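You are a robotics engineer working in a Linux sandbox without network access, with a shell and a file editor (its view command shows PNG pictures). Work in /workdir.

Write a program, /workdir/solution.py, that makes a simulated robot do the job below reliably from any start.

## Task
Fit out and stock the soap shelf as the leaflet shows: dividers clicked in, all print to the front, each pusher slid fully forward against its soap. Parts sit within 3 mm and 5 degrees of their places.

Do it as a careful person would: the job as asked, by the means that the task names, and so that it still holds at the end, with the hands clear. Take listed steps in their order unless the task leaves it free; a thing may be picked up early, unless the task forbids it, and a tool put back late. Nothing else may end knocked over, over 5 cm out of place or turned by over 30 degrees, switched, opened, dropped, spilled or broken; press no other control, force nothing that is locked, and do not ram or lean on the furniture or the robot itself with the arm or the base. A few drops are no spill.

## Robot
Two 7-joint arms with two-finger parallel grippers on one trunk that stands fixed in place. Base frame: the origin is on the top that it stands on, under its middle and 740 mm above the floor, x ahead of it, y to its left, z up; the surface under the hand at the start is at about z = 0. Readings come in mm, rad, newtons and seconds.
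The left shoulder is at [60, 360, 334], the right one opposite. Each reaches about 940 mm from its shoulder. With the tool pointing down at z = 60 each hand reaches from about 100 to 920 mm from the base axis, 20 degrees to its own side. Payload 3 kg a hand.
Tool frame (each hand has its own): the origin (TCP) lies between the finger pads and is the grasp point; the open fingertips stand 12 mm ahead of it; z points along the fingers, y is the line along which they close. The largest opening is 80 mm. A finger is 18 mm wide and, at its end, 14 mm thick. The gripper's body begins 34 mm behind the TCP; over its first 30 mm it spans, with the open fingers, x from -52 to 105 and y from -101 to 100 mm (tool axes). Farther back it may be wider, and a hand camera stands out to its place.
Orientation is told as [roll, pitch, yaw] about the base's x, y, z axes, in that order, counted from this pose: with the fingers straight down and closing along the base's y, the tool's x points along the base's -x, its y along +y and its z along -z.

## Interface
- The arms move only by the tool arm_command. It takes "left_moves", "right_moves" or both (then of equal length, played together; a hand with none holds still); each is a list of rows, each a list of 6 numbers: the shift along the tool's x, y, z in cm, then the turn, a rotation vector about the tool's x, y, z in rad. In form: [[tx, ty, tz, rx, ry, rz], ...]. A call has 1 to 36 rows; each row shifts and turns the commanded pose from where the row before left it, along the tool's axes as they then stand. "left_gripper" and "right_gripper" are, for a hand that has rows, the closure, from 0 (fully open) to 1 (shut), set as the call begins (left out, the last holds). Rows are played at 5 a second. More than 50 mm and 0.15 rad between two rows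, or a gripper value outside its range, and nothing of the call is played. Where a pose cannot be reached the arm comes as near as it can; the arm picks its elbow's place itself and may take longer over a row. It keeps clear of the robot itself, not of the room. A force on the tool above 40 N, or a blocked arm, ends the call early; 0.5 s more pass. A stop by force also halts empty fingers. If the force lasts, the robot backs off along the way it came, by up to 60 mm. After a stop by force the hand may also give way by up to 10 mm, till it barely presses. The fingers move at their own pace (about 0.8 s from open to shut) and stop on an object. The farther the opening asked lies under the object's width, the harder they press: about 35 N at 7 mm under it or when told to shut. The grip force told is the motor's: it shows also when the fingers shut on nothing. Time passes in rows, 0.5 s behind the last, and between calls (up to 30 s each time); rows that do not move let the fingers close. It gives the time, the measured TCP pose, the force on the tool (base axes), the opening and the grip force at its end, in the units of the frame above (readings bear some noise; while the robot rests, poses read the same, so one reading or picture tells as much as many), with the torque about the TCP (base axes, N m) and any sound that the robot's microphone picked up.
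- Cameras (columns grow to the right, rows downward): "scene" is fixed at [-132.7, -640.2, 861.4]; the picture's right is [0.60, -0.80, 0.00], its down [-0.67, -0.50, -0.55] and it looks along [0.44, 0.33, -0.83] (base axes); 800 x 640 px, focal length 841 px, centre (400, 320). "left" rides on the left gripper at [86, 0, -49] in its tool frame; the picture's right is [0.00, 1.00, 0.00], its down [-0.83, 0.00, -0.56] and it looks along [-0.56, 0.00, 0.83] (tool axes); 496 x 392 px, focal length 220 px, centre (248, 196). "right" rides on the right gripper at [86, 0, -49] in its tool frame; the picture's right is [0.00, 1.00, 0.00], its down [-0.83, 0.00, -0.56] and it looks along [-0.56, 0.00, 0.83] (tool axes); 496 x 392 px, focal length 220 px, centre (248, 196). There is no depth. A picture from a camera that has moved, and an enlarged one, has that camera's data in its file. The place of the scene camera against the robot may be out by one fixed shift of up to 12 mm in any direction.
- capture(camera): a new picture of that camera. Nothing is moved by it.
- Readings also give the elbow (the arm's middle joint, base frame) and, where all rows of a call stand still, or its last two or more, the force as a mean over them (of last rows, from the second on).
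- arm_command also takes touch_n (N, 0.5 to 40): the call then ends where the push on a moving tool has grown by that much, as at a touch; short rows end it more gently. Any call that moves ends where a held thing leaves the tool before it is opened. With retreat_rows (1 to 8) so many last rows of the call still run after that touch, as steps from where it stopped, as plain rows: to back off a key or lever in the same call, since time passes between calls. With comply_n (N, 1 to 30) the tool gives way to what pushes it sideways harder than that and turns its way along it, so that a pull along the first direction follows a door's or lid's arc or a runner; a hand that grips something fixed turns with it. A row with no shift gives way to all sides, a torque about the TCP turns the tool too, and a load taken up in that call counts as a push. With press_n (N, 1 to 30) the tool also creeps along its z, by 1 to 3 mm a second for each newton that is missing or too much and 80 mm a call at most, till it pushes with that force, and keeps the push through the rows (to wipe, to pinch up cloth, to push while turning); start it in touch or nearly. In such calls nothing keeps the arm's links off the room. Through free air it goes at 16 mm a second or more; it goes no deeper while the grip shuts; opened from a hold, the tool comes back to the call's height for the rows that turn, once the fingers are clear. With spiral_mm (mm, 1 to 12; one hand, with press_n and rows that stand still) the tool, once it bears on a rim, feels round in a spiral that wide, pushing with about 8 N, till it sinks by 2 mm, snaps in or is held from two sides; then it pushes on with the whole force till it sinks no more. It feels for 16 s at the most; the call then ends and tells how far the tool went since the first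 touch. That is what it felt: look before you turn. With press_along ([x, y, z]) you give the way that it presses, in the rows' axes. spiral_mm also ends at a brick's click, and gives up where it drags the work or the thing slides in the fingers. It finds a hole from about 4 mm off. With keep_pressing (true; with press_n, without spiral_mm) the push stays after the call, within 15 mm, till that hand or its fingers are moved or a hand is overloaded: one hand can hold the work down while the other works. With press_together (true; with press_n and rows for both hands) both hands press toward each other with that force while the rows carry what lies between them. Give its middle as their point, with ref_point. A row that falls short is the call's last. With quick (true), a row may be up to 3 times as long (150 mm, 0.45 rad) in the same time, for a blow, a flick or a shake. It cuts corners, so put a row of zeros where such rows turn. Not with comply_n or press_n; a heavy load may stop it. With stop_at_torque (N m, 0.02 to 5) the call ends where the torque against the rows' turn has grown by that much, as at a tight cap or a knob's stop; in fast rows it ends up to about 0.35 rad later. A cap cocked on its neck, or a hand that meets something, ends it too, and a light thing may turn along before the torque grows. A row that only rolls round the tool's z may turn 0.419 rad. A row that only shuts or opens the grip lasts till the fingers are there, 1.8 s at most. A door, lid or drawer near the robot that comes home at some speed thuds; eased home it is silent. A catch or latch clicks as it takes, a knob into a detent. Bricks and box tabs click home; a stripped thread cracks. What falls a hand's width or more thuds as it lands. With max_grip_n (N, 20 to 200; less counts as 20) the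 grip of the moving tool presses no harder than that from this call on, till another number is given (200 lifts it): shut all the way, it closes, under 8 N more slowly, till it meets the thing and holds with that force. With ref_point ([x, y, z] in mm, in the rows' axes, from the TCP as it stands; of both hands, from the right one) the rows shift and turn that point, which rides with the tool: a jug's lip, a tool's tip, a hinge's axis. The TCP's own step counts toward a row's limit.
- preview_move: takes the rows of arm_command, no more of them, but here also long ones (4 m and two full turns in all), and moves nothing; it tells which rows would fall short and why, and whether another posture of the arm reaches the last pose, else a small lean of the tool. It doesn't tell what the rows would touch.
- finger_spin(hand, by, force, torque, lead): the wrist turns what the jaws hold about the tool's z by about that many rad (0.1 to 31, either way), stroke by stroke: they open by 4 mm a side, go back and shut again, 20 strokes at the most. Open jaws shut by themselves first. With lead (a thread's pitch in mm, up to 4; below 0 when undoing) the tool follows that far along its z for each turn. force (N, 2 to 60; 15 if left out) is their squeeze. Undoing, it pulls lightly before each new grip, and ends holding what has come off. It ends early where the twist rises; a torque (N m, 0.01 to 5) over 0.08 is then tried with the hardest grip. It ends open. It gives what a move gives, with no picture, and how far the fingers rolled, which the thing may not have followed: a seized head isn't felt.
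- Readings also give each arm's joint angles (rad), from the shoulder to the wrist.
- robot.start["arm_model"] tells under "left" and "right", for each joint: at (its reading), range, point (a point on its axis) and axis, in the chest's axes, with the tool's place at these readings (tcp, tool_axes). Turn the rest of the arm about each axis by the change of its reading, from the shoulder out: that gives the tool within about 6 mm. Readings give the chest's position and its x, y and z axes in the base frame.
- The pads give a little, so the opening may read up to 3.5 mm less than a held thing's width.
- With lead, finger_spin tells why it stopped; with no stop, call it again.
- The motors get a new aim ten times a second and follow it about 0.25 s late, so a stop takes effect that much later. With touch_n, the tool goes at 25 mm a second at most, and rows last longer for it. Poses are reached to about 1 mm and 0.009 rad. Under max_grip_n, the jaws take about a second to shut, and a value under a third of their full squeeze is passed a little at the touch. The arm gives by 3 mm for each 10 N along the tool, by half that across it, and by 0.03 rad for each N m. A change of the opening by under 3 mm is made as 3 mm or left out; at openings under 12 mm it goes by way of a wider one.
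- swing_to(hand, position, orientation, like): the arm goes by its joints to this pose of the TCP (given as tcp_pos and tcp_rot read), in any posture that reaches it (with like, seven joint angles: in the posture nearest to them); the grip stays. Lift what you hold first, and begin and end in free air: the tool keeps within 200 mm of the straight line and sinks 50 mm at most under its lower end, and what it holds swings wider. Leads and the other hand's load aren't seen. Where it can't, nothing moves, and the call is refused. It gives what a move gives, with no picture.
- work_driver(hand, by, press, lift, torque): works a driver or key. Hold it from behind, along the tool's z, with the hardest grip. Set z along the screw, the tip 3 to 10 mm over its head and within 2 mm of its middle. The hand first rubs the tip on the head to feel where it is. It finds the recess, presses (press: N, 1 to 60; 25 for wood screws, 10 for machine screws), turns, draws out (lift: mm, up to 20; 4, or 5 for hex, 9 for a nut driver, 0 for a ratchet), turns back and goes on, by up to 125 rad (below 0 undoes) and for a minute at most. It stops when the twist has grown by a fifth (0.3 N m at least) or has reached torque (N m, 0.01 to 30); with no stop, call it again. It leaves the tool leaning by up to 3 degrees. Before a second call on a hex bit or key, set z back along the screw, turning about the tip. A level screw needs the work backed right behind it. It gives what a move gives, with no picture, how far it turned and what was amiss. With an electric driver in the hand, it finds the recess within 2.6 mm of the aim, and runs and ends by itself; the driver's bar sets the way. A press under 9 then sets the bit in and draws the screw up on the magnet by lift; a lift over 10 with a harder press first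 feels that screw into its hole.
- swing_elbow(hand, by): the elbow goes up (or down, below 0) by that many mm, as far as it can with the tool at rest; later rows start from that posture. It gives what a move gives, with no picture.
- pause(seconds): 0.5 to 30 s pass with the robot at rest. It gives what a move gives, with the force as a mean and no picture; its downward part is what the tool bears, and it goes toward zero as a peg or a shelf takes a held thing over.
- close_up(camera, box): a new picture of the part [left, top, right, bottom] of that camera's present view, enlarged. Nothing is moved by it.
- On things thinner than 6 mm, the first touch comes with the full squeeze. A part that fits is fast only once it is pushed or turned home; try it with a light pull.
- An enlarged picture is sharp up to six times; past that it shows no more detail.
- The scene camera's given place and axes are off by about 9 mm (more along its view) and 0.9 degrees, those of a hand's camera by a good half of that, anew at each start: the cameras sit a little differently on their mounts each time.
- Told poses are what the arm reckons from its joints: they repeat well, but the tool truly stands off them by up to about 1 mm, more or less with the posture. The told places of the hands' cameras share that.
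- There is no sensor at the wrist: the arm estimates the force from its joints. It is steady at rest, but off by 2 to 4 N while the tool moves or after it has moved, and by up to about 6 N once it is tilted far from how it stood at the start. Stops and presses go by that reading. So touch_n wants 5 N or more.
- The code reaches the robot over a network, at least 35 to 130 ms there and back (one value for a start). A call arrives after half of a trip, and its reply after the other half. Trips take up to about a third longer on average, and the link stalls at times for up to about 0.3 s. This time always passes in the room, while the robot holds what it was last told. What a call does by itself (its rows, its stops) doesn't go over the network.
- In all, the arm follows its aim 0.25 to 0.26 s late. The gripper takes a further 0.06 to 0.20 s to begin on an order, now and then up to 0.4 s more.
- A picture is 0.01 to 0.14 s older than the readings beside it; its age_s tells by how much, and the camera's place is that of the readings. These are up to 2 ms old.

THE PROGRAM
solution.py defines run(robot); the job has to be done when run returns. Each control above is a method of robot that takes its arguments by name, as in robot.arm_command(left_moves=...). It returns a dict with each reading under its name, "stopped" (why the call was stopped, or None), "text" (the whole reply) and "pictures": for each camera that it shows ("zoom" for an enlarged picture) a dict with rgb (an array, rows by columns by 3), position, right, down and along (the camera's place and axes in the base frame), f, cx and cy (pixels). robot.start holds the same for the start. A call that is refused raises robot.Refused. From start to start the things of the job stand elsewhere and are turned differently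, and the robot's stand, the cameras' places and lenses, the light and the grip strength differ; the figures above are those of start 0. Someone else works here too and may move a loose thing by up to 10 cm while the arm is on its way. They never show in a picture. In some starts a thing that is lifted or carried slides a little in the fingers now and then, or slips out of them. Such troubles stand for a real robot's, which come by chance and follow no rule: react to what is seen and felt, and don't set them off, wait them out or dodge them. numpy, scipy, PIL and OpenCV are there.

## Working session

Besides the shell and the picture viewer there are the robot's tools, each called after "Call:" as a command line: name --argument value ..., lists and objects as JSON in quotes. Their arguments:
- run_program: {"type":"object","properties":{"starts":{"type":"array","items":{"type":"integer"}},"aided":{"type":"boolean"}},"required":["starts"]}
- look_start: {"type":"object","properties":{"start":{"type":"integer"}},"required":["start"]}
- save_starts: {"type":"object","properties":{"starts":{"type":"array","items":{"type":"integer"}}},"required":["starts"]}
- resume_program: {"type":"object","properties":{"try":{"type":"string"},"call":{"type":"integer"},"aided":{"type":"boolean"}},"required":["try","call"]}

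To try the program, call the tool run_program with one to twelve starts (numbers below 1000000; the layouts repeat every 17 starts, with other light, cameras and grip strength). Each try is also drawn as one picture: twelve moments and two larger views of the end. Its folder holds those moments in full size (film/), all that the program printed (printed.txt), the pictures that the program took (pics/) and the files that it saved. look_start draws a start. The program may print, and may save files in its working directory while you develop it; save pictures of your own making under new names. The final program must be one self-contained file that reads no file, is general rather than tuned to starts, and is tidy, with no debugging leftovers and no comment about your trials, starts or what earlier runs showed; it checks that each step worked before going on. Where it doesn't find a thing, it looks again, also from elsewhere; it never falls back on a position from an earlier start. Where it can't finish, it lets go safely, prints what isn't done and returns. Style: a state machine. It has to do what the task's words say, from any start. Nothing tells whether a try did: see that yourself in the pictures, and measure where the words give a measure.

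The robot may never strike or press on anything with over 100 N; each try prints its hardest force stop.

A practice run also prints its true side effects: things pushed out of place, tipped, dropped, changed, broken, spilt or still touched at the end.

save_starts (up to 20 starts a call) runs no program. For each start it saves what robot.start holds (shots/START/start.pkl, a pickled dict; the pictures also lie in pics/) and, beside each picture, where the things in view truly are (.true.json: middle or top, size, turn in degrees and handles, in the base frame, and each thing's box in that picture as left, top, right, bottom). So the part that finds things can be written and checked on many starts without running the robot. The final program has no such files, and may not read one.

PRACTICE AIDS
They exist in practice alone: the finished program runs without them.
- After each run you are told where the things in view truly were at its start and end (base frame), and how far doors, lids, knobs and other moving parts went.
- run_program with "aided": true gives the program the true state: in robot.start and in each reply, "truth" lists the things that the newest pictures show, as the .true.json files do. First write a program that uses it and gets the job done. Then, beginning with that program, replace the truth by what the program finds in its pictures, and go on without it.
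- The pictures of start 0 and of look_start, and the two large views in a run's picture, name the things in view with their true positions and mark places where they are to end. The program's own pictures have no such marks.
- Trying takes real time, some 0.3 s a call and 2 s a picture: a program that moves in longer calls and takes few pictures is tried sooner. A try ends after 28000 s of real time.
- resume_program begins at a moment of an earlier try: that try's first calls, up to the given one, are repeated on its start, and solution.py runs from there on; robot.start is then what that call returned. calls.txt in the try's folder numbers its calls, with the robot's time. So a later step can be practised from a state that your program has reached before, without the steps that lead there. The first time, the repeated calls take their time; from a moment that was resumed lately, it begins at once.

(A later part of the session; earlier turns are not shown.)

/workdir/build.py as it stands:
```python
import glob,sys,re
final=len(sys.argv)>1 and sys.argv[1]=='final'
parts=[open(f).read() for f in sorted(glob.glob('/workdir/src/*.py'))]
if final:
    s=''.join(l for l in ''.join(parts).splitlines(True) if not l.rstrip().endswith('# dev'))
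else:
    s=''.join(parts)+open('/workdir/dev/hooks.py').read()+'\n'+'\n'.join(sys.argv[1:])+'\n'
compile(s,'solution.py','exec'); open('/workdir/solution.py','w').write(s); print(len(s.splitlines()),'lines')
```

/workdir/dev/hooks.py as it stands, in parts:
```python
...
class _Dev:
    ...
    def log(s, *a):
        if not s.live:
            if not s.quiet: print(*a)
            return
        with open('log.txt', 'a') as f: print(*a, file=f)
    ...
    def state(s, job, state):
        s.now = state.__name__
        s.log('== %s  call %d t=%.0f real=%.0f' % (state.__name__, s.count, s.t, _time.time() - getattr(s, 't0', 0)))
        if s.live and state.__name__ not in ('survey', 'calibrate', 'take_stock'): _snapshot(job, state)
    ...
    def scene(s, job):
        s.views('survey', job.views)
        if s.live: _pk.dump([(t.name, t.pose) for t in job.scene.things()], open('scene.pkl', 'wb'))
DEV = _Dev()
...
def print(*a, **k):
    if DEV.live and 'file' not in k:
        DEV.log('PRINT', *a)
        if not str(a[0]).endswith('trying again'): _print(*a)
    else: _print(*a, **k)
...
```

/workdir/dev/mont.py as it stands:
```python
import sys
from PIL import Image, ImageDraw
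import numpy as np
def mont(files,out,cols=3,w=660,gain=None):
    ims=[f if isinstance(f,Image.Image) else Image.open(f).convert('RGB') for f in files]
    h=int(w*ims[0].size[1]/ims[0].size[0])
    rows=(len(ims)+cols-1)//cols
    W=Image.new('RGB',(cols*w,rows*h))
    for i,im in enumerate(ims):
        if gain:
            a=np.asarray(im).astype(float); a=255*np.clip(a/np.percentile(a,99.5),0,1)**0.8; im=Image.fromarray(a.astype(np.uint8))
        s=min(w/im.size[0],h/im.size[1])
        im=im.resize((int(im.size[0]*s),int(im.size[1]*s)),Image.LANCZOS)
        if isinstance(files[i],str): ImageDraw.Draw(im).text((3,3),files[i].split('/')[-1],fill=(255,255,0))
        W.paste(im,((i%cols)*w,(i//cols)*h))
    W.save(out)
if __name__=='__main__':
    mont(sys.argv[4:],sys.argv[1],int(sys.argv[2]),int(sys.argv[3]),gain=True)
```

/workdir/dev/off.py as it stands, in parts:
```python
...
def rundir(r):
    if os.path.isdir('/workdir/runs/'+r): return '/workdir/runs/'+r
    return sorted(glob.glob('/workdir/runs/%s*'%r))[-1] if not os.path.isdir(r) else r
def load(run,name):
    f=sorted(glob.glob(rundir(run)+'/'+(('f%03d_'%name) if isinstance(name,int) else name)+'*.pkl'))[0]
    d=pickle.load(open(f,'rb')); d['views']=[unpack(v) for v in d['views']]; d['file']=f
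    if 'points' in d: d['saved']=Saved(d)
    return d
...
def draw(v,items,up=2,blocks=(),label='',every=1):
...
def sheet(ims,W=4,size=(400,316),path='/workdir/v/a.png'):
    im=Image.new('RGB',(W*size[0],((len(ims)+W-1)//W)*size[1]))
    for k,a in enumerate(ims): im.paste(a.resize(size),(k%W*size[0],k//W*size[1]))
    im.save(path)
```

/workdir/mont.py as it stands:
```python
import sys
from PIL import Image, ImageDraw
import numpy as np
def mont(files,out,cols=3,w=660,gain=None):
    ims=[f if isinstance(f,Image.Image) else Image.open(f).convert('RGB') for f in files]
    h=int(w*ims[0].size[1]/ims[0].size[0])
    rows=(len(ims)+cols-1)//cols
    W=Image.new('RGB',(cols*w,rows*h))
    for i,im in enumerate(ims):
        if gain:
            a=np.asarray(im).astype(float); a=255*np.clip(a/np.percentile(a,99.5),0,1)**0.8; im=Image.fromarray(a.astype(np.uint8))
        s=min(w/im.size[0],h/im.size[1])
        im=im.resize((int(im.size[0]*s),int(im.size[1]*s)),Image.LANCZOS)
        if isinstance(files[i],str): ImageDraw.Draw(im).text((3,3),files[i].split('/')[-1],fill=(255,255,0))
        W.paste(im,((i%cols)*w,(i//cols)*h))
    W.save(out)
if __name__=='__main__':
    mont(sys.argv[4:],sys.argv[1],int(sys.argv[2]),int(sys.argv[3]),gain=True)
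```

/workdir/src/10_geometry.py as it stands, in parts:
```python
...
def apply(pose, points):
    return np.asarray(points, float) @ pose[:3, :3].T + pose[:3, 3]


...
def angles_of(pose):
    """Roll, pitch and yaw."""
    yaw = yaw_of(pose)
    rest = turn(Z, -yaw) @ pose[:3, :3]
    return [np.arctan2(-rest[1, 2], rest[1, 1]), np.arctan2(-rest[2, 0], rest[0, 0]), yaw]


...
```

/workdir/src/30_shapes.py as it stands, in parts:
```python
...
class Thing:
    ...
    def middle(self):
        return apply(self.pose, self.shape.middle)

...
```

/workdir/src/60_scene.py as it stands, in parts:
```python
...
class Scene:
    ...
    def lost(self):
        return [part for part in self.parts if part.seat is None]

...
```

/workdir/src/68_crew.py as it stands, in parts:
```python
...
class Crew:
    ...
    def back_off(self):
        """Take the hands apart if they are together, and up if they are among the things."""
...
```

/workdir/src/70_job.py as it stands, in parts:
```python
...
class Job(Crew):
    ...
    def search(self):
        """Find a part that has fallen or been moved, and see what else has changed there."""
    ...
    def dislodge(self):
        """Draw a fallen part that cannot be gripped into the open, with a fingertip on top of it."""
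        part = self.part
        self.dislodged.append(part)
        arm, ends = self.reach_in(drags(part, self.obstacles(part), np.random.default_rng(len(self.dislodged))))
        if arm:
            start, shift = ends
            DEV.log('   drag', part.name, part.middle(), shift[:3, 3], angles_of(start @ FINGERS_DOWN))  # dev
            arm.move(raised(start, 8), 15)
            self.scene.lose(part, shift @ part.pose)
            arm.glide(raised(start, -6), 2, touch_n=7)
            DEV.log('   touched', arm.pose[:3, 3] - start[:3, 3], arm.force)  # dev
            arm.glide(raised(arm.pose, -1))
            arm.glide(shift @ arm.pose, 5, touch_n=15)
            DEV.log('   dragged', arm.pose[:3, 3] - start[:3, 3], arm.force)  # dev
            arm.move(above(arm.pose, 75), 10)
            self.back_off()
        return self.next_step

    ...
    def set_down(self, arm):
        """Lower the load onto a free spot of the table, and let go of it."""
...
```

Call:
resume_program --try "042_start69" --call 980 --aided true

```text
start 69: the program ran to its end; ended at 2240 s after 371 calls; force stops 1, the hardest at 40 N; side effects: none; picture: runs/046_start69/film.png
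truly, at the start (base frame, mm): front stop middle [367.0, -438.0, 27.0], turned -81.0 degrees; rose soap ticket middle [288.0, -451.0, 21.0], turned -81.0 degrees; rose soap box middle [304.0, 142.0, 44.0], turned 93.0 degrees; rose soap box middle [162.0, 192.0, 44.0], turned 69.0 degrees; front stop middle [407.0, -432.0, 27.0], turned -81.0 degrees; lemon soap ticket middle [328.0, -444.0, 21.0], turned -81.0 degrees; lemon soap box middle [272.0, 298.0, 44.0], turned -121.0 degrees; lemon soap box middle [476.0, 396.0, 44.0], turned 169.0 degrees; front stop middle [446.0, -426.0, 27.0], turned -81.0 degrees; ocean soap ticket middle [248.0, -457.0, 21.0], turned -81.0 degrees; ocean soap box middle [495.0, 54.0, 44.0], turned -32.0 degrees; ocean soap box middle [234.0, 194.0, 44.0], turned -80.0 degrees; offer sign middle [423.0, 216.0, 82.0], turned -73.0 degrees; divider middle [316.0, -221.0, 30.0], turned -89.0 degrees; divider middle [316.0, -257.0, 30.0], turned -89.0 degrees; divider middle [317.0, -293.0, 30.0], turned -89.0 degrees
truly, at the end (base frame, mm): front stop middle [272.0, 16.0, 35.0], turned -90.0 degrees; rose soap ticket middle [366.0, 181.0, 1.0], turned 15.0 degrees; rose soap box middle [293.0, 16.0, 60.0], turned -90.0 degrees; rose soap box middle [325.0, 16.0, 60.0], turned -90.0 degrees; front stop middle [466.0, -276.0, 2.0], turned 15.0 degrees; lemon soap ticket middle [328.0, -444.0, 21.0], turned -81.0 degrees; lemon soap box middle [204.0, 191.0, 16.0], turned -22.0 degrees; lemon soap box middle [297.0, -50.0, 60.0], turned -90.0 degrees; front stop middle [272.0, -115.0, 35.0], turned -90.0 degrees; ocean soap ticket middle [234.0, -116.0, 29.0], turned -90.0 degrees; ocean soap box middle [345.0, -115.0, 60.0],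 turned -90.0 degrees; ocean soap box middle [298.0, -116.0, 60.0], turned -90.0 degrees; offer sign middle [423.0, 216.0, 82.0], turned -73.0 degrees; divider middle [350.0, -149.0, 38.0], turned -90.0 degrees; divider middle [350.0, -83.0, 38.0], turned -90.0 degrees; divider middle [349.0, -17.0, 38.0], turned -90.0 degrees
no grip serves for the second lemon soap
Not done: second lemon soap, rose ticket, lemon ticket, sign
```

```bash
cd /workdir && grep -a -v "^   swing\|^   glide\|^  *review\|paint\|^call" runs/046_start69/log.txt | cut -c1-210 | head -120
```

```text
== choose  call 992 t=0 real=0
== dislodge  call 992 t=0 real=15
    swing r [ 376. -163.  277.] [ 1.63 -0.64 -0.97  2.54 -0.58  1.28 -0.55] dq 0.05  stops so far: 1, the hardest at 40 N
   drag rose ticket [403.77 116.09   1.5 ] [-103.92   60.      0.  ] [np.float64(-0.4481997617510869), np.float64(0.037856237507125245), np.float64(0.5790233176374808)]
    glide r [392.7 112.   28.2] err [0.3 4.  7.4] [53. 15. 12.] F [-2. -4. 18.] w 0.0  stops so far: 1, the hardest at 40 N
    glide r [392.7 112.   28.2] err [-0.2  3.7  7.6] [50. 16.  5.] F [-4. -2. 32.] w 0.0  stops so far: 1, the hardest at 40 N
TROUBLE the right hand did not get where it should
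PRINT the right hand did not get where it should; trying again
== recover  call 1001 t=1553 real=51
    glide r [392.5 115.7  35.8] err [ 0.  -0.1  0. ] [-1.  1. -1.] F [-4. -2. 32.] w 0.0 {'touch_n': 7} stops so far: 1, the hardest at 40 N
    glide r [386.5 124.5  61.3] err [ -0.7  -4.4 -15.6] [-92. -31. -16.] F [ 0. -7.  3.] w 0.0  stops so far: 1, the hardest at 40 N
    glide r [385.8 120.1 121.5] err [ 0.2 -0.5  0. ] [-2. -1. -2.] F [ 1. -4.  3.] w 0.0  stops so far: 1, the hardest at 40 N
    glide r [390.  116.6 121.5] err [ 0.2  0.4 -0.1] [0. 0. 0.] F [-0. -4.  2.] w 0.0 {'touch_n': 7} stops so far: 1, the hardest at 40 N
    glide r [385.4 124.2 137.5] err [ 0.2 -0.3  0.3] [0. 0. 0.] F [-1. -4.  4.] w 0.0  stops so far: 1, the hardest at 40 N
    glide r [385.6 123.9 137.8] err [0. 0. 0.] [0. 0. 0.] F [-1. -4.  4.] w 0.0  stops so far: 1, the hardest at 40 N
    swing l [454.  61. 246.] [ 0.66  0.09 -0.01  2.15 -0.02  1.16 -3.21] dq 0.06  stops so far: 1, the hardest at 40 N
    swing l [428.  51. 253.] [ 0.65  0.01  0.05  2.23 -0.02  1.11 -2.39] dq 0.10  stops so far: 1, the hardest at 40 N
    swing l [402.  44. 260.] [ 0.58 -0.07  0.18  2.31 -0.02  1.06 -1.57] dq 0.18  stops so far: 1, the hardest at 40 N
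    swing l [333. 183. 250.] [-0.37 -0.97  0.93  2.83  0.9   1.2  -0.79] dq 0.05  stops so far: 1, the hardest at 40 N
    swing l [352. 210. 246.] [-0.58 -1.16  1.01  2.89  1.21  1.31 -1.63] dq 0.07  stops so far: 1, the hardest at 40 N
   fit 179 shelf sup 0.89 n 1133 d [-1.54  0.22  0.24] [ 0.   0.  -3.9]
   fit 180 stand sup 0.93 n 978 d [ 0.07 -0.72  2.51] [ 0.   0.  -0.5]
   fit 181 review rose soap sup 0.95 n 525 d [ 1.42 -0.68  1.98] [  3.6 -21.8  -0.5]
   fit 182 review lemon soap sup 0.98 n 423 d [ 2.51 -1.04  2.04] [-4.9 20.9 -1.6]
   fit 183 review rose soap sup 0.94 n 646 d [ 0.78 -0.25  1.53] [ 2.1 -0.7 11.5]
   fit 184 review lemon soap sup 0.62 n 567 d [ 1.34 -1.74  0.51] [ -3.   18.4 -56.2]
   fit 185 review sign sup 0.84 n 1908 d [ 0.13 -0.14  1.34] [-2.9 15.6  0.6]
   fit 186 review front stop sup 0.83 n 179 d [0.37 0.33 0.06] [-2.8 48.   4.4]
   fit 187 review rose ticket sup 0.32 n 1069 d [-0.79  2.76  1.24] [-7.1 -2.1 35.9]
== next_step  call 1029 t=1598 real=72
== search  call 1029 t=1598 real=72
    swing l [314. 652. 382.] [-1.4  -0.6   0.45  2.46  0.3   1.25 -0.3 ] dq 0.06  stops so far: 1, the hardest at 40 N
    swing r [259.  17. 246.] [-0.32  1.49  1.89  2.38 -1.35  1.98 -3.41] dq 0.06  stops so far: 1, the hardest at 40 N
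    swing r [ 164. -102.  205.] [-0.24 -0.58  1.29  2.58  0.57  1.59 -1.85] dq 0.07  stops so far: 1, the hardest at 40 N
    swing r [ 290. -136.  246.] [-0.29 -1.37  1.07  2.93  1.3   1.41 -1.34] dq 0.08  stops so far: 1, the hardest at 40 N
    swing r [ 309. -103.  281.] [-0.08 -0.78  0.76  2.74  0.86  1.14 -1.74] dq 0.05  stops so far: 1, the hardest at 40 N
   hunt [(0.32, 0.9), (0.32, 0.96), (0.24, 0.73), (0.2, 0.47), (-0.22, 0.44), (-0.23, 0.95), (0.23, 0.76), (0.23, 0.46), (-0.46, 0.65)]
   fit 188 hunt sup 0.96 n 431 d [1.   0.28 0.21] [-43.3 -27.8 -19.3]
   orient lemon soap [0.25  nan 0.17  nan] [np.int64(1), np.int64(3)]
   TRUE lemon soap d [ 0.   0.2 -1. ] tilt 90 believed 90.0 
  found lemon soap (array([338.3, 206.5,  16. ]), -103.1)
   fit 189 shelf sup 0.87 n 1957 d [ 1.53 -0.76 -1.02] [-0.  -0.   3.5]
   fit 190 review rose soap sup 0.93 n 580 d [ 0.62 -0.03  0.35] [  6.1 -17.1   0.8]
   fit 191 review lemon soap sup 0.96 n 588 d [ 3.26 -0.87  0.45] [-3.6  5.6  3. ]
   fit 192 review ocean soap sup 0.88 n 573 d [ 3.98 -0.53  0.23] [ 2.9  3.3 -3.6]
   fit 193 review rose soap sup 0.90 n 598 d [1.01 0.02 0.09] [  1.1 -16.   16.3]
   fit 194 review ocean soap sup 0.65 n 594 d [1.98 0.42 0.3 ] [-0.2 31.1 16.7]
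   fit 195 review front stop sup 0.83 n 347 d [ 0.35 -0.4  -0.61] [ 1.6 19.4 -2.4]
   fit 196 review front stop sup 0.58 n 321 d [ 0.17 -0.61 -0.03] [ 5.1 26.9 -0.7]
   fit 197 review front stop sup 0.72 n 329 d [ 0.14  0.19 -0.05] [ -3.6  13.  -10.2]
   fit 198 review ocean ticket sup 0.96 n 442 d [ 0.05 -0.32  0.01] [ 4.1 25.5  3. ]
    swing r [ 314. -652.  382.] [-1.4  -0.6   0.45  2.46  0.3   1.25 -0.3 ] dq 0.06  stops so far: 1, the hardest at 40 N
    swing l [389. 560. 344.] [-0.88 -0.5   0.29  2.51  0.18  1.18 -1.04] dq 0.05  stops so far: 1, the hardest at 40 N
    swing l [324. 195. 212.] [ 1.99 -1.53 -1.23  2.77 -1.31  1.9  -3.46] dq 0.09  stops so far: 1, the hardest at 40 N
    swing l [329. 221. 222.] [ 1.68 -1.28 -1.14  2.83 -1.14  1.56 -1.99] dq 0.06  stops so far: 1, the hardest at 40 N
    swing l [332. 232. 223.] [ 1.55 -1.2  -1.11  2.85 -1.07  1.43 -1.24] dq 0.07  stops so far: 1, the hardest at 40 N
    swing l [336. 243. 223.] [ 1.41 -1.12 -1.07  2.88 -1.    1.3  -0.5 ] dq 0.06  stops so far: 1, the hardest at 40 N
   hunt [(0.55, 0.92), (0.55, 0.93), (0.55, 0.93), (0.55, 0.93), (0.55, 0.93), (0.55, 0.93), (0.55, 0.93), (0.46, 0.51), (0.55, 0.94), (-0.31, 0.0)]
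   fit 199 hunt sup 0.94 n 822 d [-0.96  1.41 -0.52] [18.8 -2.6  3.9]
   orient lemon soap [0.29 0.61 0.17 0.11] [1]
   TRUE lemon soap d [ 0.  -1.2 -0.4] tilt 90 believed 90.0 
  found lemon soap (array([336. , 206.3,  16. ]), 136.2)
== next_step  call 1071 t=1669 real=111
== search  call 1071 t=1669 real=111
    swing l [ 410. -127.  309.] [ 2.2   0.44 -1.5   2.15  1.39  1.09 -0.34] dq 0.05  stops so far: 1, the hardest at 40 N
    swing l [407. -48. 227.] [ 1.63  0.2  -0.95  2.24  0.96  1.01  0.3 ] dq 0.07  stops so far: 1, the hardest at 40 N
    swing l [409.   2. 261.] [ 1.07 -0.04 -0.4   2.32  0.54  0.93  0.94] dq 0.16  stops so far: 1, the hardest at 40 N
    swing l [378.  38. 257.] [ 0.41 -0.15  0.42  2.42 -0.1   0.95  0.12] dq 0.06  stops so far: 1, the hardest at 40 N
    swing l [448.  45. 252.] [ 0.54  0.07  0.16  2.16 -0.05  1.12 -2.38] dq 0.10  stops so far: 1, the hardest at 40 N
    swing l [472.  53. 246.] [ 0.58  0.14  0.07  2.08 -0.04  1.18 -3.21] dq 0.08  stops so far: 1, the hardest at 40 N
   hunt [(0.61, 0.87), (0.61, 0.86), (0.61, 0.89), (0.61, 0.88), (0.61, 0.89), (0.61, 0.91), (-0.12, 0.63), (-0.17, 0.71), (-1.05, 0.22)]
   fit 200 hunt sup 0.91 n 829 d [-1.3   0.23 -0.03] [15.3 -4.3 41.2]
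   orient rose ticket [nan nan  0.  0.] [np.int64(0), np.int64(1)]
   TRUE rose ticket d [-2.7  1.3 -0.1] tilt 90 believed 90.0 OFF
  found rose ticket (array([369.1, 164.9,   3.7]), -55.6)
   fit 201 shelf sup 0.91 n 1258 d [-1.78  0.64 -0.24] [ 0.   0.  -1.4]
   fit 202 stand sup 0.89 n 937 d [-0.33  0.7   1.86] [-0.   0.  -4.2]
   fit 203 review rose soap sup 0.88 n 541 d [ 0.27 -1.25  1.56] [ -8.6  -9.8 -12.4]
   fit 204 review lemon soap sup 0.89 n 491 d [ 1.98 -0.58  1.46] [-1.1 19.4 -4.1]
   fit 205 review rose soap sup 0.92 n 630 d [-0.02  0.38  1.38] [4.8 8.4 5. ]
   fit 206 review lemon soap sup 0.91 n 562 d [-1.68 -0.21  0.39] [ 2.1 15.6  0.8]
   fit 207 review sign sup 0.82 n 1888 d [-0.23 -0.36  1.92] [ 1.3 26.   0.6]
   fit 208 review front stop sup 0.94 n 242 d [ 0.65  0.18 -0.05] [-2.5 28.  -6. ]
   fit 209 review front stop sup 0.56 n 151 d [ 0.27 -0.19  0.14] [ 2.8 16.3  2.6]
    swing l [348. 167. 207.] [-0.43 -0.87  1.18  2.79  0.89  0.98 -0.29] dq 0.05  stops so far: 1, the hardest at 40 N
    swing l [361. 185. 208.] [-0.49 -0.79  1.11  2.79  0.87  0.99 -0.91] dq 0.05  stops so far: 1, the hardest at 40 N
   hunt [(0.66, 0.9), (0.66, 0.86), (0.66, 0.89), (0.66, 0.87), (-0.14, 0.3), (-0.16, 0.31), (0.66, 0.85), (0.66, 0.87), (0.66, 0.9), (-0.87, 0.03)]
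   fit 210 hunt sup 0.90 n 799 d [ 2.1   0.31 -0.52] [-12.1 -49.7   0.9]
   orient rose ticket [nan nan  0.  0.] [np.int64(0), np.int64(1)]
   TRUE rose ticket d [-0.5  1.   0.2] tilt 90 believed 90.0 
  found rose ticket (array([369.3, 164.6,   1.5]), -172.2)
== next_step  call 1106 t=1726 real=145
== choose  call 1106 t=1726 real=145
== dislodge  call 1106 t=1726 real=148
    swing l [428. 667. 371.] [ 0.75 -0.8  -1.16  2.17 -0.73  1.42  0.4 ] dq 0.06  stops so far: 1, the hardest at 40 N
   drag lemon soap [343.87 249.63  16.  ] [-80.   0.   0.] [np.float64(0.13633514709369388), np.float64(0.0017698859970625034), np.float64(0.6375831251843656)]
    glide r [312.3 252.8  53.8] err [-0.5  1.3  0.1] [-2. -1. -6.] F [ 2. -4. -0.] w 0.0  stops so far: 1, the hardest at 40 N
    glide r [312.3 252.8  39.8] err [-0.2  0.   6.1] [-2. -1. -6.] F [ 0. -4.  2.] w 0.0 {'touch_n': 7} stops so far: 1, the hardest at 40 N | stopped in row 7 (right hand): TOUCH
   touched [-0.18  0.04  0.09] [ 0.2 -3.7  1.7]
    glide r [312.1 252.8  44.9] err [0.  0.1 0.9] [-1. -1.  7.] F [ 1. -4.  4.] w 0.0  stops so far: 1, the hardest at 40 N
    glide r [232.1 252.9  45.8] err [ 0.1  0.  -1.5] [2. 1. 1.] F [ 3. -2.  0.] w 0.0 {'touch_n': 15} stops so far: 1, the hardest at 40 N
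   dragged [-80.08   0.14  -1.51] [ 2.6 -2.4  0.1]
    glide r [235.4 248.6 118.6] err [-0.9 -0.3 -0.5] [0. 0. 0.] F [ 0. -1.  1.] w 0.0  stops so far: 1, the hardest at 40 N
    glide r [234.5 248.3 118.1] err [0. 0. 0.] [0. 0. 0.] F [ 0. -1.  1.] w 0.0 {'touch_n': 7} stops so far: 1, the hardest at 40 N
    glide r [236.3 245.9 139.7] err [0.4 0.5 0.9] [0. 0. 0.] F [ 1. -2. -1.] w 0.0  stops so far: 1, the hardest at 40 N
    glide r [236.7 246.4 140.6] err [ 0.   0.  -0.1] [0. 0. 0.] F [ 1. -2. -0.] w 0.0  stops so far: 1, the hardest at 40 N
== next_step  call 1124 t=1772 real=168
== search  call 1124 t=1772 real=168
    swing r [ 584. -236.  358.] [ 0.61 -0.12 -0.31  2.17 -0.29  0.97  0.46] dq 0.12  stops so far: 1, the hardest at 40 N
    swing l [279. 183. 246.] [-0.24 -1.55  1.18  2.91  1.    1.45  0.78] dq 0.06  stops so far: 1, the hardest at 40 N
   hunt [(0.87, 0.87), (0.87, 0.87), (0.87, 0.87), (0.87, 0.87), (0.87, 0.87), (0.87, 0.87), (0.87, 0.87), (0.87, 0.87), (-0.3, 0.47), (0.04, 0.42)]
   fit 211 hunt sup 0.87 n 941 d [ 2.53 -0.66 -0.9 ] [  7.8 -40.  -20.7]
   orient lemon soap [0.22 0.19 0.29 0.2 ] [2 0 3 1]
   TRUE lemon soap d [-0.  -0.2 -0.2] tilt 90 believed 90.0 
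  found lemon soap (array([307.5, 292. ,  16. ]), 93.4)
   fit 212 stand sup 0.95 n 937 d [-0.15 -1.01  2.23] [0.  0.  3.1]
   fit 213 review sign sup 0.81 n 2053 d [0.03 0.03 1.52] [-3.2 17.6 -0.4]
   fit 214 review rose ticket sup 0.97 n 768 d [ 1.9  -0.21 -0.1 ] [ -4.2 -11.1  15. ]
    swing l [373. 281. 263.] [-0.4  -0.61  0.53  2.75  0.56  1.18 -2.71] dq 0.06  stops so far: 1, the hardest at 40 N
    swing l [342. 288. 212.] [-0.79 -0.87  0.99  2.84  0.88  1.32 -2.93] dq 0.07  stops so far: 1, the hardest at 40 N
```

View /workdir/runs/046_start69/film.png

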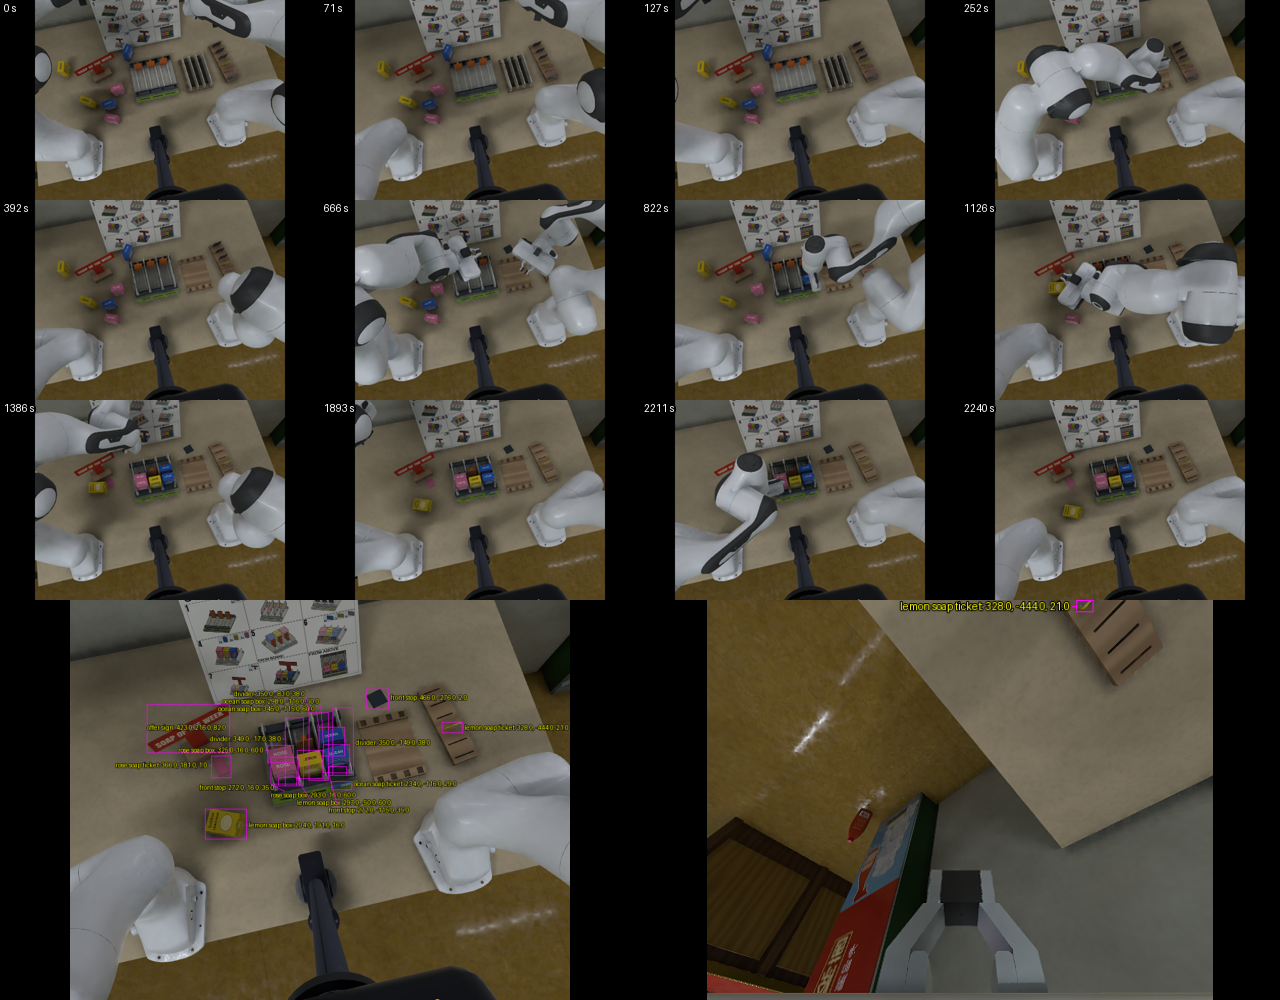

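```bash
cd /workdir && cat > /tmp/scr.py <<'EOF'
def _probe(job):
    def until(state, stop):
        while state.__name__ not in stop:
            DEV.state(job, state); state = state()
        return state
    for step, depths in ((5, (1, 2.5, 4)), (1, (2.5, 4)), (2, (2.5, 2.5)), (0, (2.5, 4))):
        job.wanted = job.steps[step][:1]
        until(job.choose, ('carry', 'hand_over', 'show'))
        part = job.part
        job.set_down(job.busy); job.back_off()
        job.search()
        for depth in depths:
            DEV.depth = depth
            before = part.middle(); job.part = part
            DEV.log('PROBE before', part.name, before, np.degrees(angles_of(part.pose)).round())
            job.dislodge()
            if job.scene.lost():
                want = apply(part.last_seen[-1], part.shape.middle)
                job.search()
                DEV.log('PROBE depth', depth, 'wanted', want - before, 'moved', part.middle() - before)
DEV.opts = dict(script=_probe)
EOF
sed -i 's/arm.glide(raised(arm.pose, -1))/arm.glide(raised(arm.pose, -getattr(DEV, "depth", 2.5)))/' src/70_job.py && python3 build.py "$(cat /tmp/scr.py)"
```

```text
2839 lines
```

Call:
run_program --starts '[1]' --aided true

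```text
start 1: the program crashed; ended at 1095 s after 713 calls; force stops 0; side effects: none; picture: runs/047_start1/film.png
truly, at the start (base frame, mm): front stop middle [367.0, -438.0, 27.0], turned -81.0 degrees; rose soap ticket middle [288.0, -450.0, 21.0], turned -81.0 degrees; rose soap box middle [304.0, 142.0, 44.0], turned 93.0 degrees; rose soap box middle [162.0, 192.0, 44.0], turned 69.0 degrees; front stop middle [407.0, -432.0, 27.0], turned -81.0 degrees; lemon soap ticket middle [328.0, -444.0, 21.0], turned -81.0 degrees; lemon soap box middle [272.0, 298.0, 44.0], turned -121.0 degrees; lemon soap box middle [476.0, 396.0, 44.0], turned 169.0 degrees; front stop middle [446.0, -425.0, 27.0], turned -81.0 degrees; ocean soap ticket middle [249.0, -457.0, 21.0], turned -81.0 degrees; ocean soap box middle [495.0, 54.0, 44.0], turned -32.0 degrees; ocean soap box middle [234.0, 194.0, 44.0], turned -80.0 degrees; offer sign middle [423.0, 216.0, 82.0], turned -73.0 degrees; divider middle [316.0, -221.0, 30.0], turned -89.0 degrees; divider middle [317.0, -257.0, 30.0], turned -89.0 degrees; divider middle [317.0, -293.0, 30.0], turned -89.0 degrees
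truly, at the end (base frame, mm): front stop middle [390.0, -577.0, 2.0], turned -78.0 degrees; rose soap ticket middle [599.0, -559.0, 1.0], turned -82.0 degrees; rose soap box middle [304.0, 142.0, 44.0], turned 93.0 degrees; rose soap box middle [163.0, 133.0, 16.0], turned 54.0 degrees; front stop middle [407.0, -432.0, 27.0], turned -81.0 degrees; lemon soap ticket middle [328.0, -444.0, 21.0], turned -81.0 degrees; lemon soap box middle [272.0, 298.0, 44.0], turned -121.0 degrees; lemon soap box middle [476.0, 396.0, 44.0], turned 169.0 degrees; front stop middle [446.0, -425.0, 27.0], turned -81.0 degrees; ocean soap ticket middle [249.0, -457.0, 21.0], turned -81.0 degrees; ocean soap box middle [495.0, 54.0, 44.0], turned -32.0 degrees; ocean soap box middle [234.0, 194.0, 44.0], turned -80.0 degrees; offer sign middle [423.0, 216.0, 82.0], turned -73.0 degrees; divider middle [316.0, -221.0, 30.0], turned -89.0 degrees; divider middle [317.0, -257.0, 30.0], turned -89.0 degrees; divider middle [317.0, -293.0, 30.0], turned -89.0 degrees
Traceback (most recent call last):
  File "solution.py", line 2795, in run
    return DEV.opts['script'](job)
           ~~~~~~~~~~~~~~~~~~^^^^^
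  File "solution.py", line 2829, in _probe
    job.search()
    ~~~~~~~~~~^^
  File "solution.py", line 2195, in search
    raise Stuck(f'the {part.name} is not to be found')
<run_path>.Stuck: the divider is not to be found
```

```bash
cd /workdir && grep -a "PROBE\|drag \|touched\|dragged\|^==\|TROUBLE\|hunt \[" runs/047_start1/log.txt | cut -c1-190 | sed 's/np.float64//g' | head -90
```

```text
== choose  call 81 t=99 real=54
== approach  call 81 t=99 real=58
== grasp  call 88 t=127 real=66
== hold  call 95 t=138 real=71
   hunt [(0.76, 0.75), (0.75, 0.79), (0.75, 0.8), (0.74, 0.81), (0.75, 0.78), (0.74, 0.79), (0.74, 0.76), (0.74, 0.82), (0.31, 0.42)]
   hunt [(0.85, 0.76), (0.84, 0.81), (0.84, 0.8), (0.84, 0.78), (0.85, 0.73), (0.84, 0.8), (0.84, 0.68), (0.76, 0.6), (0.84, 0.81), (0.24, 0.28)]
PROBE before rose ticket [ 431.4  -558.62    1.5 ] [160.  90. 169.]
   drag rose ticket [ 431.4  -558.62    1.5 ] [60.  0.  0.] [(-0.08684841725958949), (0.006997805781976451), (0.12824458798694063)]
   touched [-0.02  0.26  0.07] [-0.7 -0.3  2.7]
   dragged [59.88 -0.04 -0.13] [-1.9 -1.6  2.8]
   hunt [(0.8, 0.85), (0.8, 0.83), (0.8, 0.83), (0.8, 0.88), (0.8, 0.84), (0.8, 0.83), (-0.26, 0.17), (-0.33, 0.23), (-1.06, 0.01), (0.79, 0.86)]
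   hunt [(0.86, 0.86), (0.86, 0.86), (0.86, 0.87), (0.86, 0.87), (0.86, 0.86), (0.86, 0.88), (0.86, 0.88), (0.86, 0.86), (0.86, 0.85), (0.6, 0.36)]
PROBE depth 1 wanted [60.  0.  0.] moved [49.78 -1.03  0.  ]
PROBE before rose ticket [ 481.18 -559.64    1.5 ] [ 2. 90. 11.]
   drag rose ticket [ 481.18 -559.64    1.5 ] [60.  0.  0.] [(0.015421573136711896), (0.009134680591700726), (-1.094730152831084)]
   touched [-0.19  0.31  0.2 ] [ 0.  -0.9  2.6]
   dragged [60.21 -0.79 -0.1 ] [-2.8  0.   6.6]
   hunt [(0.8, 0.89), (0.8, 0.86), (0.8, 0.84), (0.8, 0.86), (0.8, 0.85), (0.8, 0.85), (0.78, 0.85), (0.77, 0.84), (-1.05, 0.0), (0.8, 0.83)]
   hunt [(0.84, 0.8), (0.86, 0.79), (0.83, 0.81), (0.85, 0.78), (0.84, 0.81), (0.87, 0.78), (0.84, 0.85), (0.83, 0.83), (0.84, 0.82), (0.84, 0.82)]
PROBE depth 2.5 wanted [60.  0.  0.] moved [58.27 -0.28  0.  ]
PROBE before rose ticket [ 539.46 -559.92    1.5 ] [ 178.   90. -174.]
   drag rose ticket [ 539.46 -559.92    1.5 ] [60.  0.  0.] [(-0.02210433438254258), (-0.05207882151220187), (2.4585384355624833)]
   touched [ 1.55 -0.4  -0.06] [ 0.8 -1.   1.9]
   dragged [62.25 -0.9  -0.16] [-1.5 -2.8 10.4]
   hunt [(0.8, 0.84), (0.81, 0.87), (0.81, 0.85), (0.81, 0.82), (0.81, 0.85), (0.8, 0.87), (0.8, 0.87), (0.81, 0.85), (-1.07, 0.0), (0.81, 0.86)]
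   hunt [(0.86, 0.87), (0.86, 0.88), (0.86, 0.87), (0.86, 0.87), (0.86, 0.87), (0.86, 0.89), (0.86, 0.86), (0.86, 0.86), (0.86, 0.86), (0.86, 0.87)]
PROBE depth 4 wanted [60.  0.  0.] moved [59.16 -0.76 -0.  ]
== choose  call 251 t=380 real=189
== approach  call 251 t=380 real=191
== grasp  call 258 t=393 real=195
== hold  call 265 t=404 real=199
   hunt [(0.2, 0.8), (0.2, 0.8), (-0.32, 0.34), (-0.3, 0.57), (-0.15, 0.44), (-0.16, 0.27), (-0.36, 0.35), (-0.32, 0.57), (0.19, 0.77), (-0.32, 0.5), (-0.14, 0.46), (-0.35, 0.43), (0.19, 0.7
   hunt [(0.32, 0.66), (0.32, 0.66), (0.33, 0.66), (0.32, 0.66), (-0.39, 0.05), (-0.43, 0.27), (0.32, 0.69), (0.32, 0.67), (0.3, 0.47), (0.3, 0.54), (-0.34, 0.04), (0.3, 0.59), (0.32, 0.68),
PROBE before front stop [ 460.09 -557.87   23.  ] [-0. -0.  9.]
   drag front stop [ 460.09 -557.87   23.  ] [-57.96 -15.53   0.  ] [(-0.001130861923948323), (-0.001418331989512123), (-2.0806204879797945)]
   touched [ 0.76 -0.5   0.27] [-1.  -1.6  1.9]
   dragged [-57.84 -15.4   -3.23] [ 0.3 -1.2  0.5]
   hunt [(0.31, 0.58), (0.31, 0.65), (-0.23, 0.32), (-0.4, 0.6), (0.09, 0.17), (0.09, 0.14), (0.06, 0.11), (0.01, 0.02), (0.29, 0.55), (-0.25, 0.36), (0.09, 0.14), (0.06, 0.12), (-0.1, 0.28)
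   hunt [(0.63, 0.83), (0.63, 0.85), (-0.25, 0.0), (-0.3, 0.0), (0.63, 0.81), (0.63, 0.82), (0.6, 0.69), (0.62, 0.66), (0.6, 0.71), (-0.26, 0.0), (0.58, 0.66), (0.63, 0.82), (0.14, 0.16), (-
PROBE depth 2.5 wanted [-57.96 -15.53   0.  ] moved [-12.51  -4.37 -21.5 ]
PROBE before front stop [ 447.58 -562.24    1.5 ] [ 6. 90. 18.]
   drag front stop [ 447.58 -562.24    1.5 ] [-57.96 -15.53   0.  ] [(0.025406420380612988), (-0.029805562356661753), (1.8743907498719734)]
   touched [ 0.33 -0.39  0.59] [ 0.7 -2.4  0.6]
   dragged [-56.37 -16.19   0.19] [ 3.4 -0.3  7.4]
   hunt [(0.68, 0.97), (0.68, 0.98), (0.68, 0.97), (0.69, 0.99), (-0.18, 0.43), (-0.18, 0.44), (0.1, 0.03), (0.06, 0.06), (0.66, 0.81), (0.66, 0.81), (-0.19, 0.51), (0.1, 0.03), (-1.04, 0.21
   hunt [(0.78, 0.67), (0.78, 0.64), (0.78, 0.66), (0.78, 0.68), (0.78, 0.63), (0.78, 0.66), (0.78, 0.63), (0.78, 0.64), (0.73, 0.65), (0.69, 0.59), (0.69, 0.68), (0.68, 0.66), (0.78, 0.66),
PROBE depth 4 wanted [-57.96 -15.53   0.  ] moved [-56.8  -15.46  -0.  ]
== choose  call 373 t=566 real=282
== approach  call 373 t=566 real=284
== grasp  call 381 t=585 real=289
== hold  call 388 t=596 real=293
   hunt [(0.7, 0.99), (0.7, 0.99), (0.7, 0.99), (0.7, 0.99), (0.7, 0.99), (0.7, 0.93), (0.7, 0.99), (0.7, 0.99), (0.7, 0.99)]
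   hunt [(0.68, 0.84), (0.68, 0.85), (0.68, 0.85), (0.68, 0.84), (0.68, 0.85), (0.68, 0.84), (0.68, 0.84), (0.68, 0.85), (0.68, 0.85), (0.68, 0.85)]
PROBE before rose soap [162.39 192.25  44.  ] [  0.   0. 159.]
   drag rose soap [162.39 192.25  44.  ] [-51.96 -30.     0.  ] [(-0.004058741586847537), (-0.07030033629410333), (1.7908925307168473)]
   touched [0.7  0.04 0.44] [0.2 0.2 0. ]
   dragged [-51.   -28.96   0.34] [ 2.9 -0.1  6. ]
   hunt [(0.8, 0.98), (0.8, 0.98), (0.8, 0.98), (0.8, 0.98), (0.8, 0.98), (0.8, 0.98), (0.8, 0.98), (0.8, 0.98), (-0.57, 0.32), (0.8, 0.98)]
   hunt [(0.71, 0.87), (0.71, 0.87), (0.71, 0.87), (0.71, 0.87), (0.71, 0.87), (0.71, 0.87), (0.71, 0.87), (0.71, 0.87), (0.71, 0.87), (0.71, 0.87)]
PROBE depth 2.5 wanted [-51.96 -30.     0.  ] moved [-51.13 -29.95  -0.  ]
PROBE before rose soap [111.26 162.3   44.  ] [  0.   0. 158.]
   drag rose soap [111.26 162.3   44.  ] [ 30.   -51.96   0.  ] [(-0.008749230259944174), (0.014716628053181247), (1.8845770678711897)]
   touched [-0.76  0.28  0.25] [ 1.2 -1.8 -0.8]
   dragged [ 29.84 -51.32  -2.65] [-0.7 -1.4  0.6]
   hunt [(1.04, 0.91), (1.04, 0.91), (1.04, 0.91), (1.04, 0.91), (1.04, 0.91), (1.04, 0.91), (1.04, 0.91), (1.03, 0.91), (-0.79, 0.23), (-0.08, 0.34)]
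   hunt [(1.1, 0.96), (1.1, 0.96), (1.1, 0.96), (1.1, 0.96), (1.1, 0.96), (1.1, 0.96), (1.1, 0.96), (1.1, 0.96), (1.1, 0.96), (-0.09, 0.22)]
PROBE depth 2.5 wanted [ 30.   -51.96   0.  ] moved [ 52.14 -29.97 -28.  ]
== choose  call 528 t=840 real=404
== approach  call 528 t=840 real=405
== grasp  call 536 t=856 real=410
== hold  call 543 t=867 real=415
   hunt [(0.65, 0.28), (0.68, 0.16), (0.65, 0.28), (0.65, 0.28), (0.67, 0.14), (0.67, 0.14), (0.67, 0.15), (0.65, 0.11), (-0.19, 0.88)]
   hunt [(-0.12, 0.43), (-0.1, 0.34), (-0.09, 0.47), (-0.1, 0.55), (-0.08, 0.36), (-0.09, 0.4), (-0.08, 0.46), (-0.12, 0.26), (-0.1, 0.94)]
   hunt [(-0.14, 0.4), (-0.25, 0.46), (-0.08, 0.45), (-0.1, 0.18), (-0.12, 0.36), (-0.1, 0.3), (-0.11, 0.43), (-0.14, 0.32), (-0.13, 0.92)]
   hunt [(-0.1, 0.43), (-0.21, 0.4), (-0.1, 0.38), (-0.1, 0.26), (-0.08, 0.38), (-0.08, 0.31), (-0.09, 0.39), (-0.1, 0.25), (0.01, 0.91)]
   hunt [(0.79, 0.34), (0.79, 0.33), (0.8, 0.33), (0.8, 0.08), (0.76, 0.07), (0.73, 0.06), (0.79, 0.33), (0.8, 0.16), (-0.11, 0.95)]
   hunt [(0.82, 0.32), (0.82, 0.32), (0.82, 0.32), (0.82, 0.32), (0.83, 0.06), (0.82, 0.32), (0.82, 0.32), (0.82, 0.32), (-0.09, 0.94)]
   hunt [(0.82, 0.33), (0.82, 0.34), (0.84, 0.05), (0.83, 0.32), (0.83, 0.34), (0.81, 0.09), (0.82, 0.34), (0.82, 0.33), (-0.09, 0.95)]
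```

View /workdir/runs/047_start1/film.png

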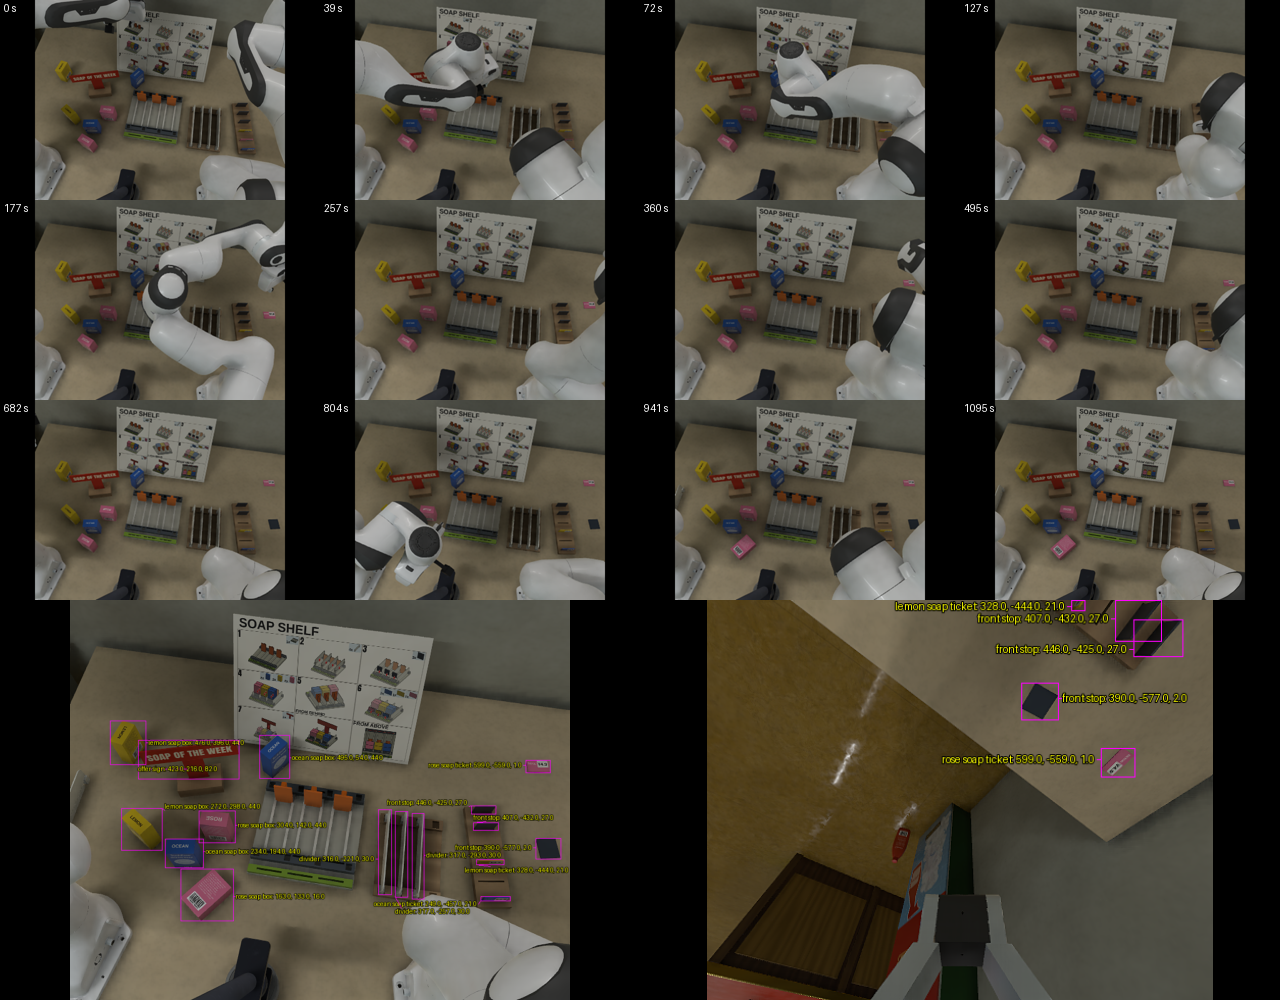

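```bash
cd /workdir/dev && grep -a -n "" ../runs/047_start1/log.txt | sed -n '/== hold  call 543/,$p' | cut -c1-170 | head -40; python3 - <<'EOF'
from off import *
import re
fs=sorted(glob.glob(rundir('047_start1')+'/f*_hunt.pkl'))[-7:]
ims=[]
for f in (fs[0],fs[4]):
    d=load('047_start1',os.path.basename(f)[:4]); print(d.keys())
    for v in d['views'][:4]: ims.append(draw(v,[(d['saved'],d['pose'])],up=1))
sheet(ims,4,(480,380))
EOF
```

```text
466:== hold  call 543 t=867 real=415
467:   TRUE divider d [  -1.    36.5 -122.2] tilt 0 believed 0.2 OFF
468:   fit 077 held divider sup 0.87 n 267 d [ 0.11 -0.06 -0.28] [ 2.5 -2.4 -3.3]
469:    swing l [570. -30. 230.] [ 1.54  0.78 -1.13  1.69  0.72  1.26 -0.83] dq 0.07  
470:    glide l [300.  480.   63.5] err [ 0.9 -1.   0.7] [ 0. -2. -2.] F [-0.  1. -1.] w 2.6  
471:    glide l [300.9 479.   43.3] err [-0.2  0.8  5.6] [2. 0. 0.] F [-0. -0.  1.] w 2.6 {'touch_n': 7} stopped in row 5 (left hand): TOUCH
472:    glide l [300.7 479.   48.9] err [0. 0. 0.] [ 0. -2.  0.] F [-0.  0. -1.] w 17.5 {'touch_n': 7} 
473:    glide l [300.7 478.9  78.9] err [-0.1  0.1 -0.7] [-0.  2. -0.] F [-0.  1. -0.] w 17.5  
474:    glide l [300.6 479.  138.7] err [0.1 0.1 0.4] [-2. -0. -0.] F [-0.  2. -1.] w 17.5  
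475:    swing l [319. 529. 207.] [ 1.64  1.58 -1.75  2.93  1.26  1.33 -0.22] dq 0.06  
476:    swing l [382. 326. 210.] [ 1.22  0.12 -1.3   2.39  0.36  1.57  1.4 ] dq 0.06  
477:    swing l [316. 463. 398.] [ 0.4  -1.54 -0.68  2.83 -0.62  1.35  0.35] dq 0.11  
478:   hunt [(0.65, 0.28), (0.68, 0.16), (0.65, 0.28), (0.65, 0.28), (0.67, 0.14), (0.67, 0.14), (0.67, 0.15), (0.65, 0.11), (-0.19, 0.88)]
479:   fit 078 hunt sup 0.28 n 1058 d [ 0.1  -0.53 10.27] [ -1.9 -14.5 200.7]
480:    swing l [430. 100. 480.] [-0.65  0.02  1.14  1.66  0.27  2.    0.54] dq 0.42  
481:    swing r [ 430. -100.  480.] [-0.66  0.02  1.15  1.66  0.27  2.    0.54] dq 0.58  
482:   hunt [(-0.12, 0.43), (-0.1, 0.34), (-0.09, 0.47), (-0.1, 0.55), (-0.08, 0.36), (-0.09, 0.4), (-0.08, 0.46), (-0.12, 0.26), (-0.1, 0.94)]
483:   fit 079 hunt sup 0.46 n 363 d [ 4.2  -1.65 -1.44] [-26.2 -17.9  58.7]
484:   hunt [(-0.14, 0.4), (-0.25, 0.46), (-0.08, 0.45), (-0.1, 0.18), (-0.12, 0.36), (-0.1, 0.3), (-0.11, 0.43), (-0.14, 0.32), (-0.13, 0.92)]
485:   fit 080 hunt sup 0.45 n 605 d [-5.1  -0.25 -2.54] [ -5.3  74.6 -80.5]
486:    swing l [-67. 142. 400.] [ 1.03 -1.58  0.54  2.79  0.8   1.71  0.59] dq 0.16  
487:   hunt [(-0.1, 0.43), (-0.21, 0.4), (-0.1, 0.38), (-0.1, 0.26), (-0.08, 0.38), (-0.08, 0.31), (-0.09, 0.39), (-0.1, 0.25), (0.01, 0.91)]
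488:   fit 081 hunt sup 0.91 n 326 d [ 3.1  -2.76 -0.58] [35.9 17.4 19.8]
489:    swing l [313. 652. 381.] [-1.4  -0.6   0.45  2.46  0.3   1.25 -0.3 ] dq 0.06  
490:    swing l [445. 724. 246.] [-0.67  0.03 -0.11  2.28  0.14  0.78 -1.11] dq 0.21  
491:   hunt [(0.79, 0.34), (0.79, 0.33), (0.8, 0.33), (0.8, 0.08), (0.76, 0.07), (0.73, 0.06), (0.79, 0.33), (0.8, 0.16), (-0.11, 0.95)]
492:   fit 082 hunt sup 0.33 n 1424 d [5.42 0.1  3.86] [-194.3  -39.8   38.4]
493:    swing l [440. 687. 246.] [-0.75 -0.05  0.01  2.39  0.23  0.75 -1.16] dq 0.09  
494:    swing l [491. 592. 221.] [-0.28 -0.04 -0.24  2.46  0.24  0.65  0.75] dq 0.06  
495:   hunt [(0.82, 0.32), (0.82, 0.32), (0.82, 0.32), (0.82, 0.32), (0.83, 0.06), (0.82, 0.32), (0.82, 0.32), (0.82, 0.32), (-0.09, 0.94)]
496:   fit 083 hunt sup 0.32 n 1423 d [-1.75  0.03  3.77] [216.5  36.2  19.5]
497:    swing l [453. 724. 246.] [-0.61  0.05 -0.16  2.26  0.15  0.78 -1.11] dq 0.17  
498:   hunt [(0.82, 0.33), (0.82, 0.34), (0.84, 0.05), (0.83, 0.32), (0.83, 0.34), (0.81, 0.09), (0.82, 0.34), (0.82, 0.33), (-0.09, 0.95)]
499:   fit 084 hunt sup 0.34 n 1425 d [ 1.21 -0.91  6.21] [-214.4  -60.4   32.8]
dict_keys(['views', 'shape', 'guess', 'pose', 'spread', 'blocks', 'pivot', 'points', 'ways', 'own', 'file', 'saved'])
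dict_keys(['views', 'shape', 'guess', 'pose', 'spread', 'blocks', 'pivot', 'points', 'ways', 'own', 'file', 'saved'])
```

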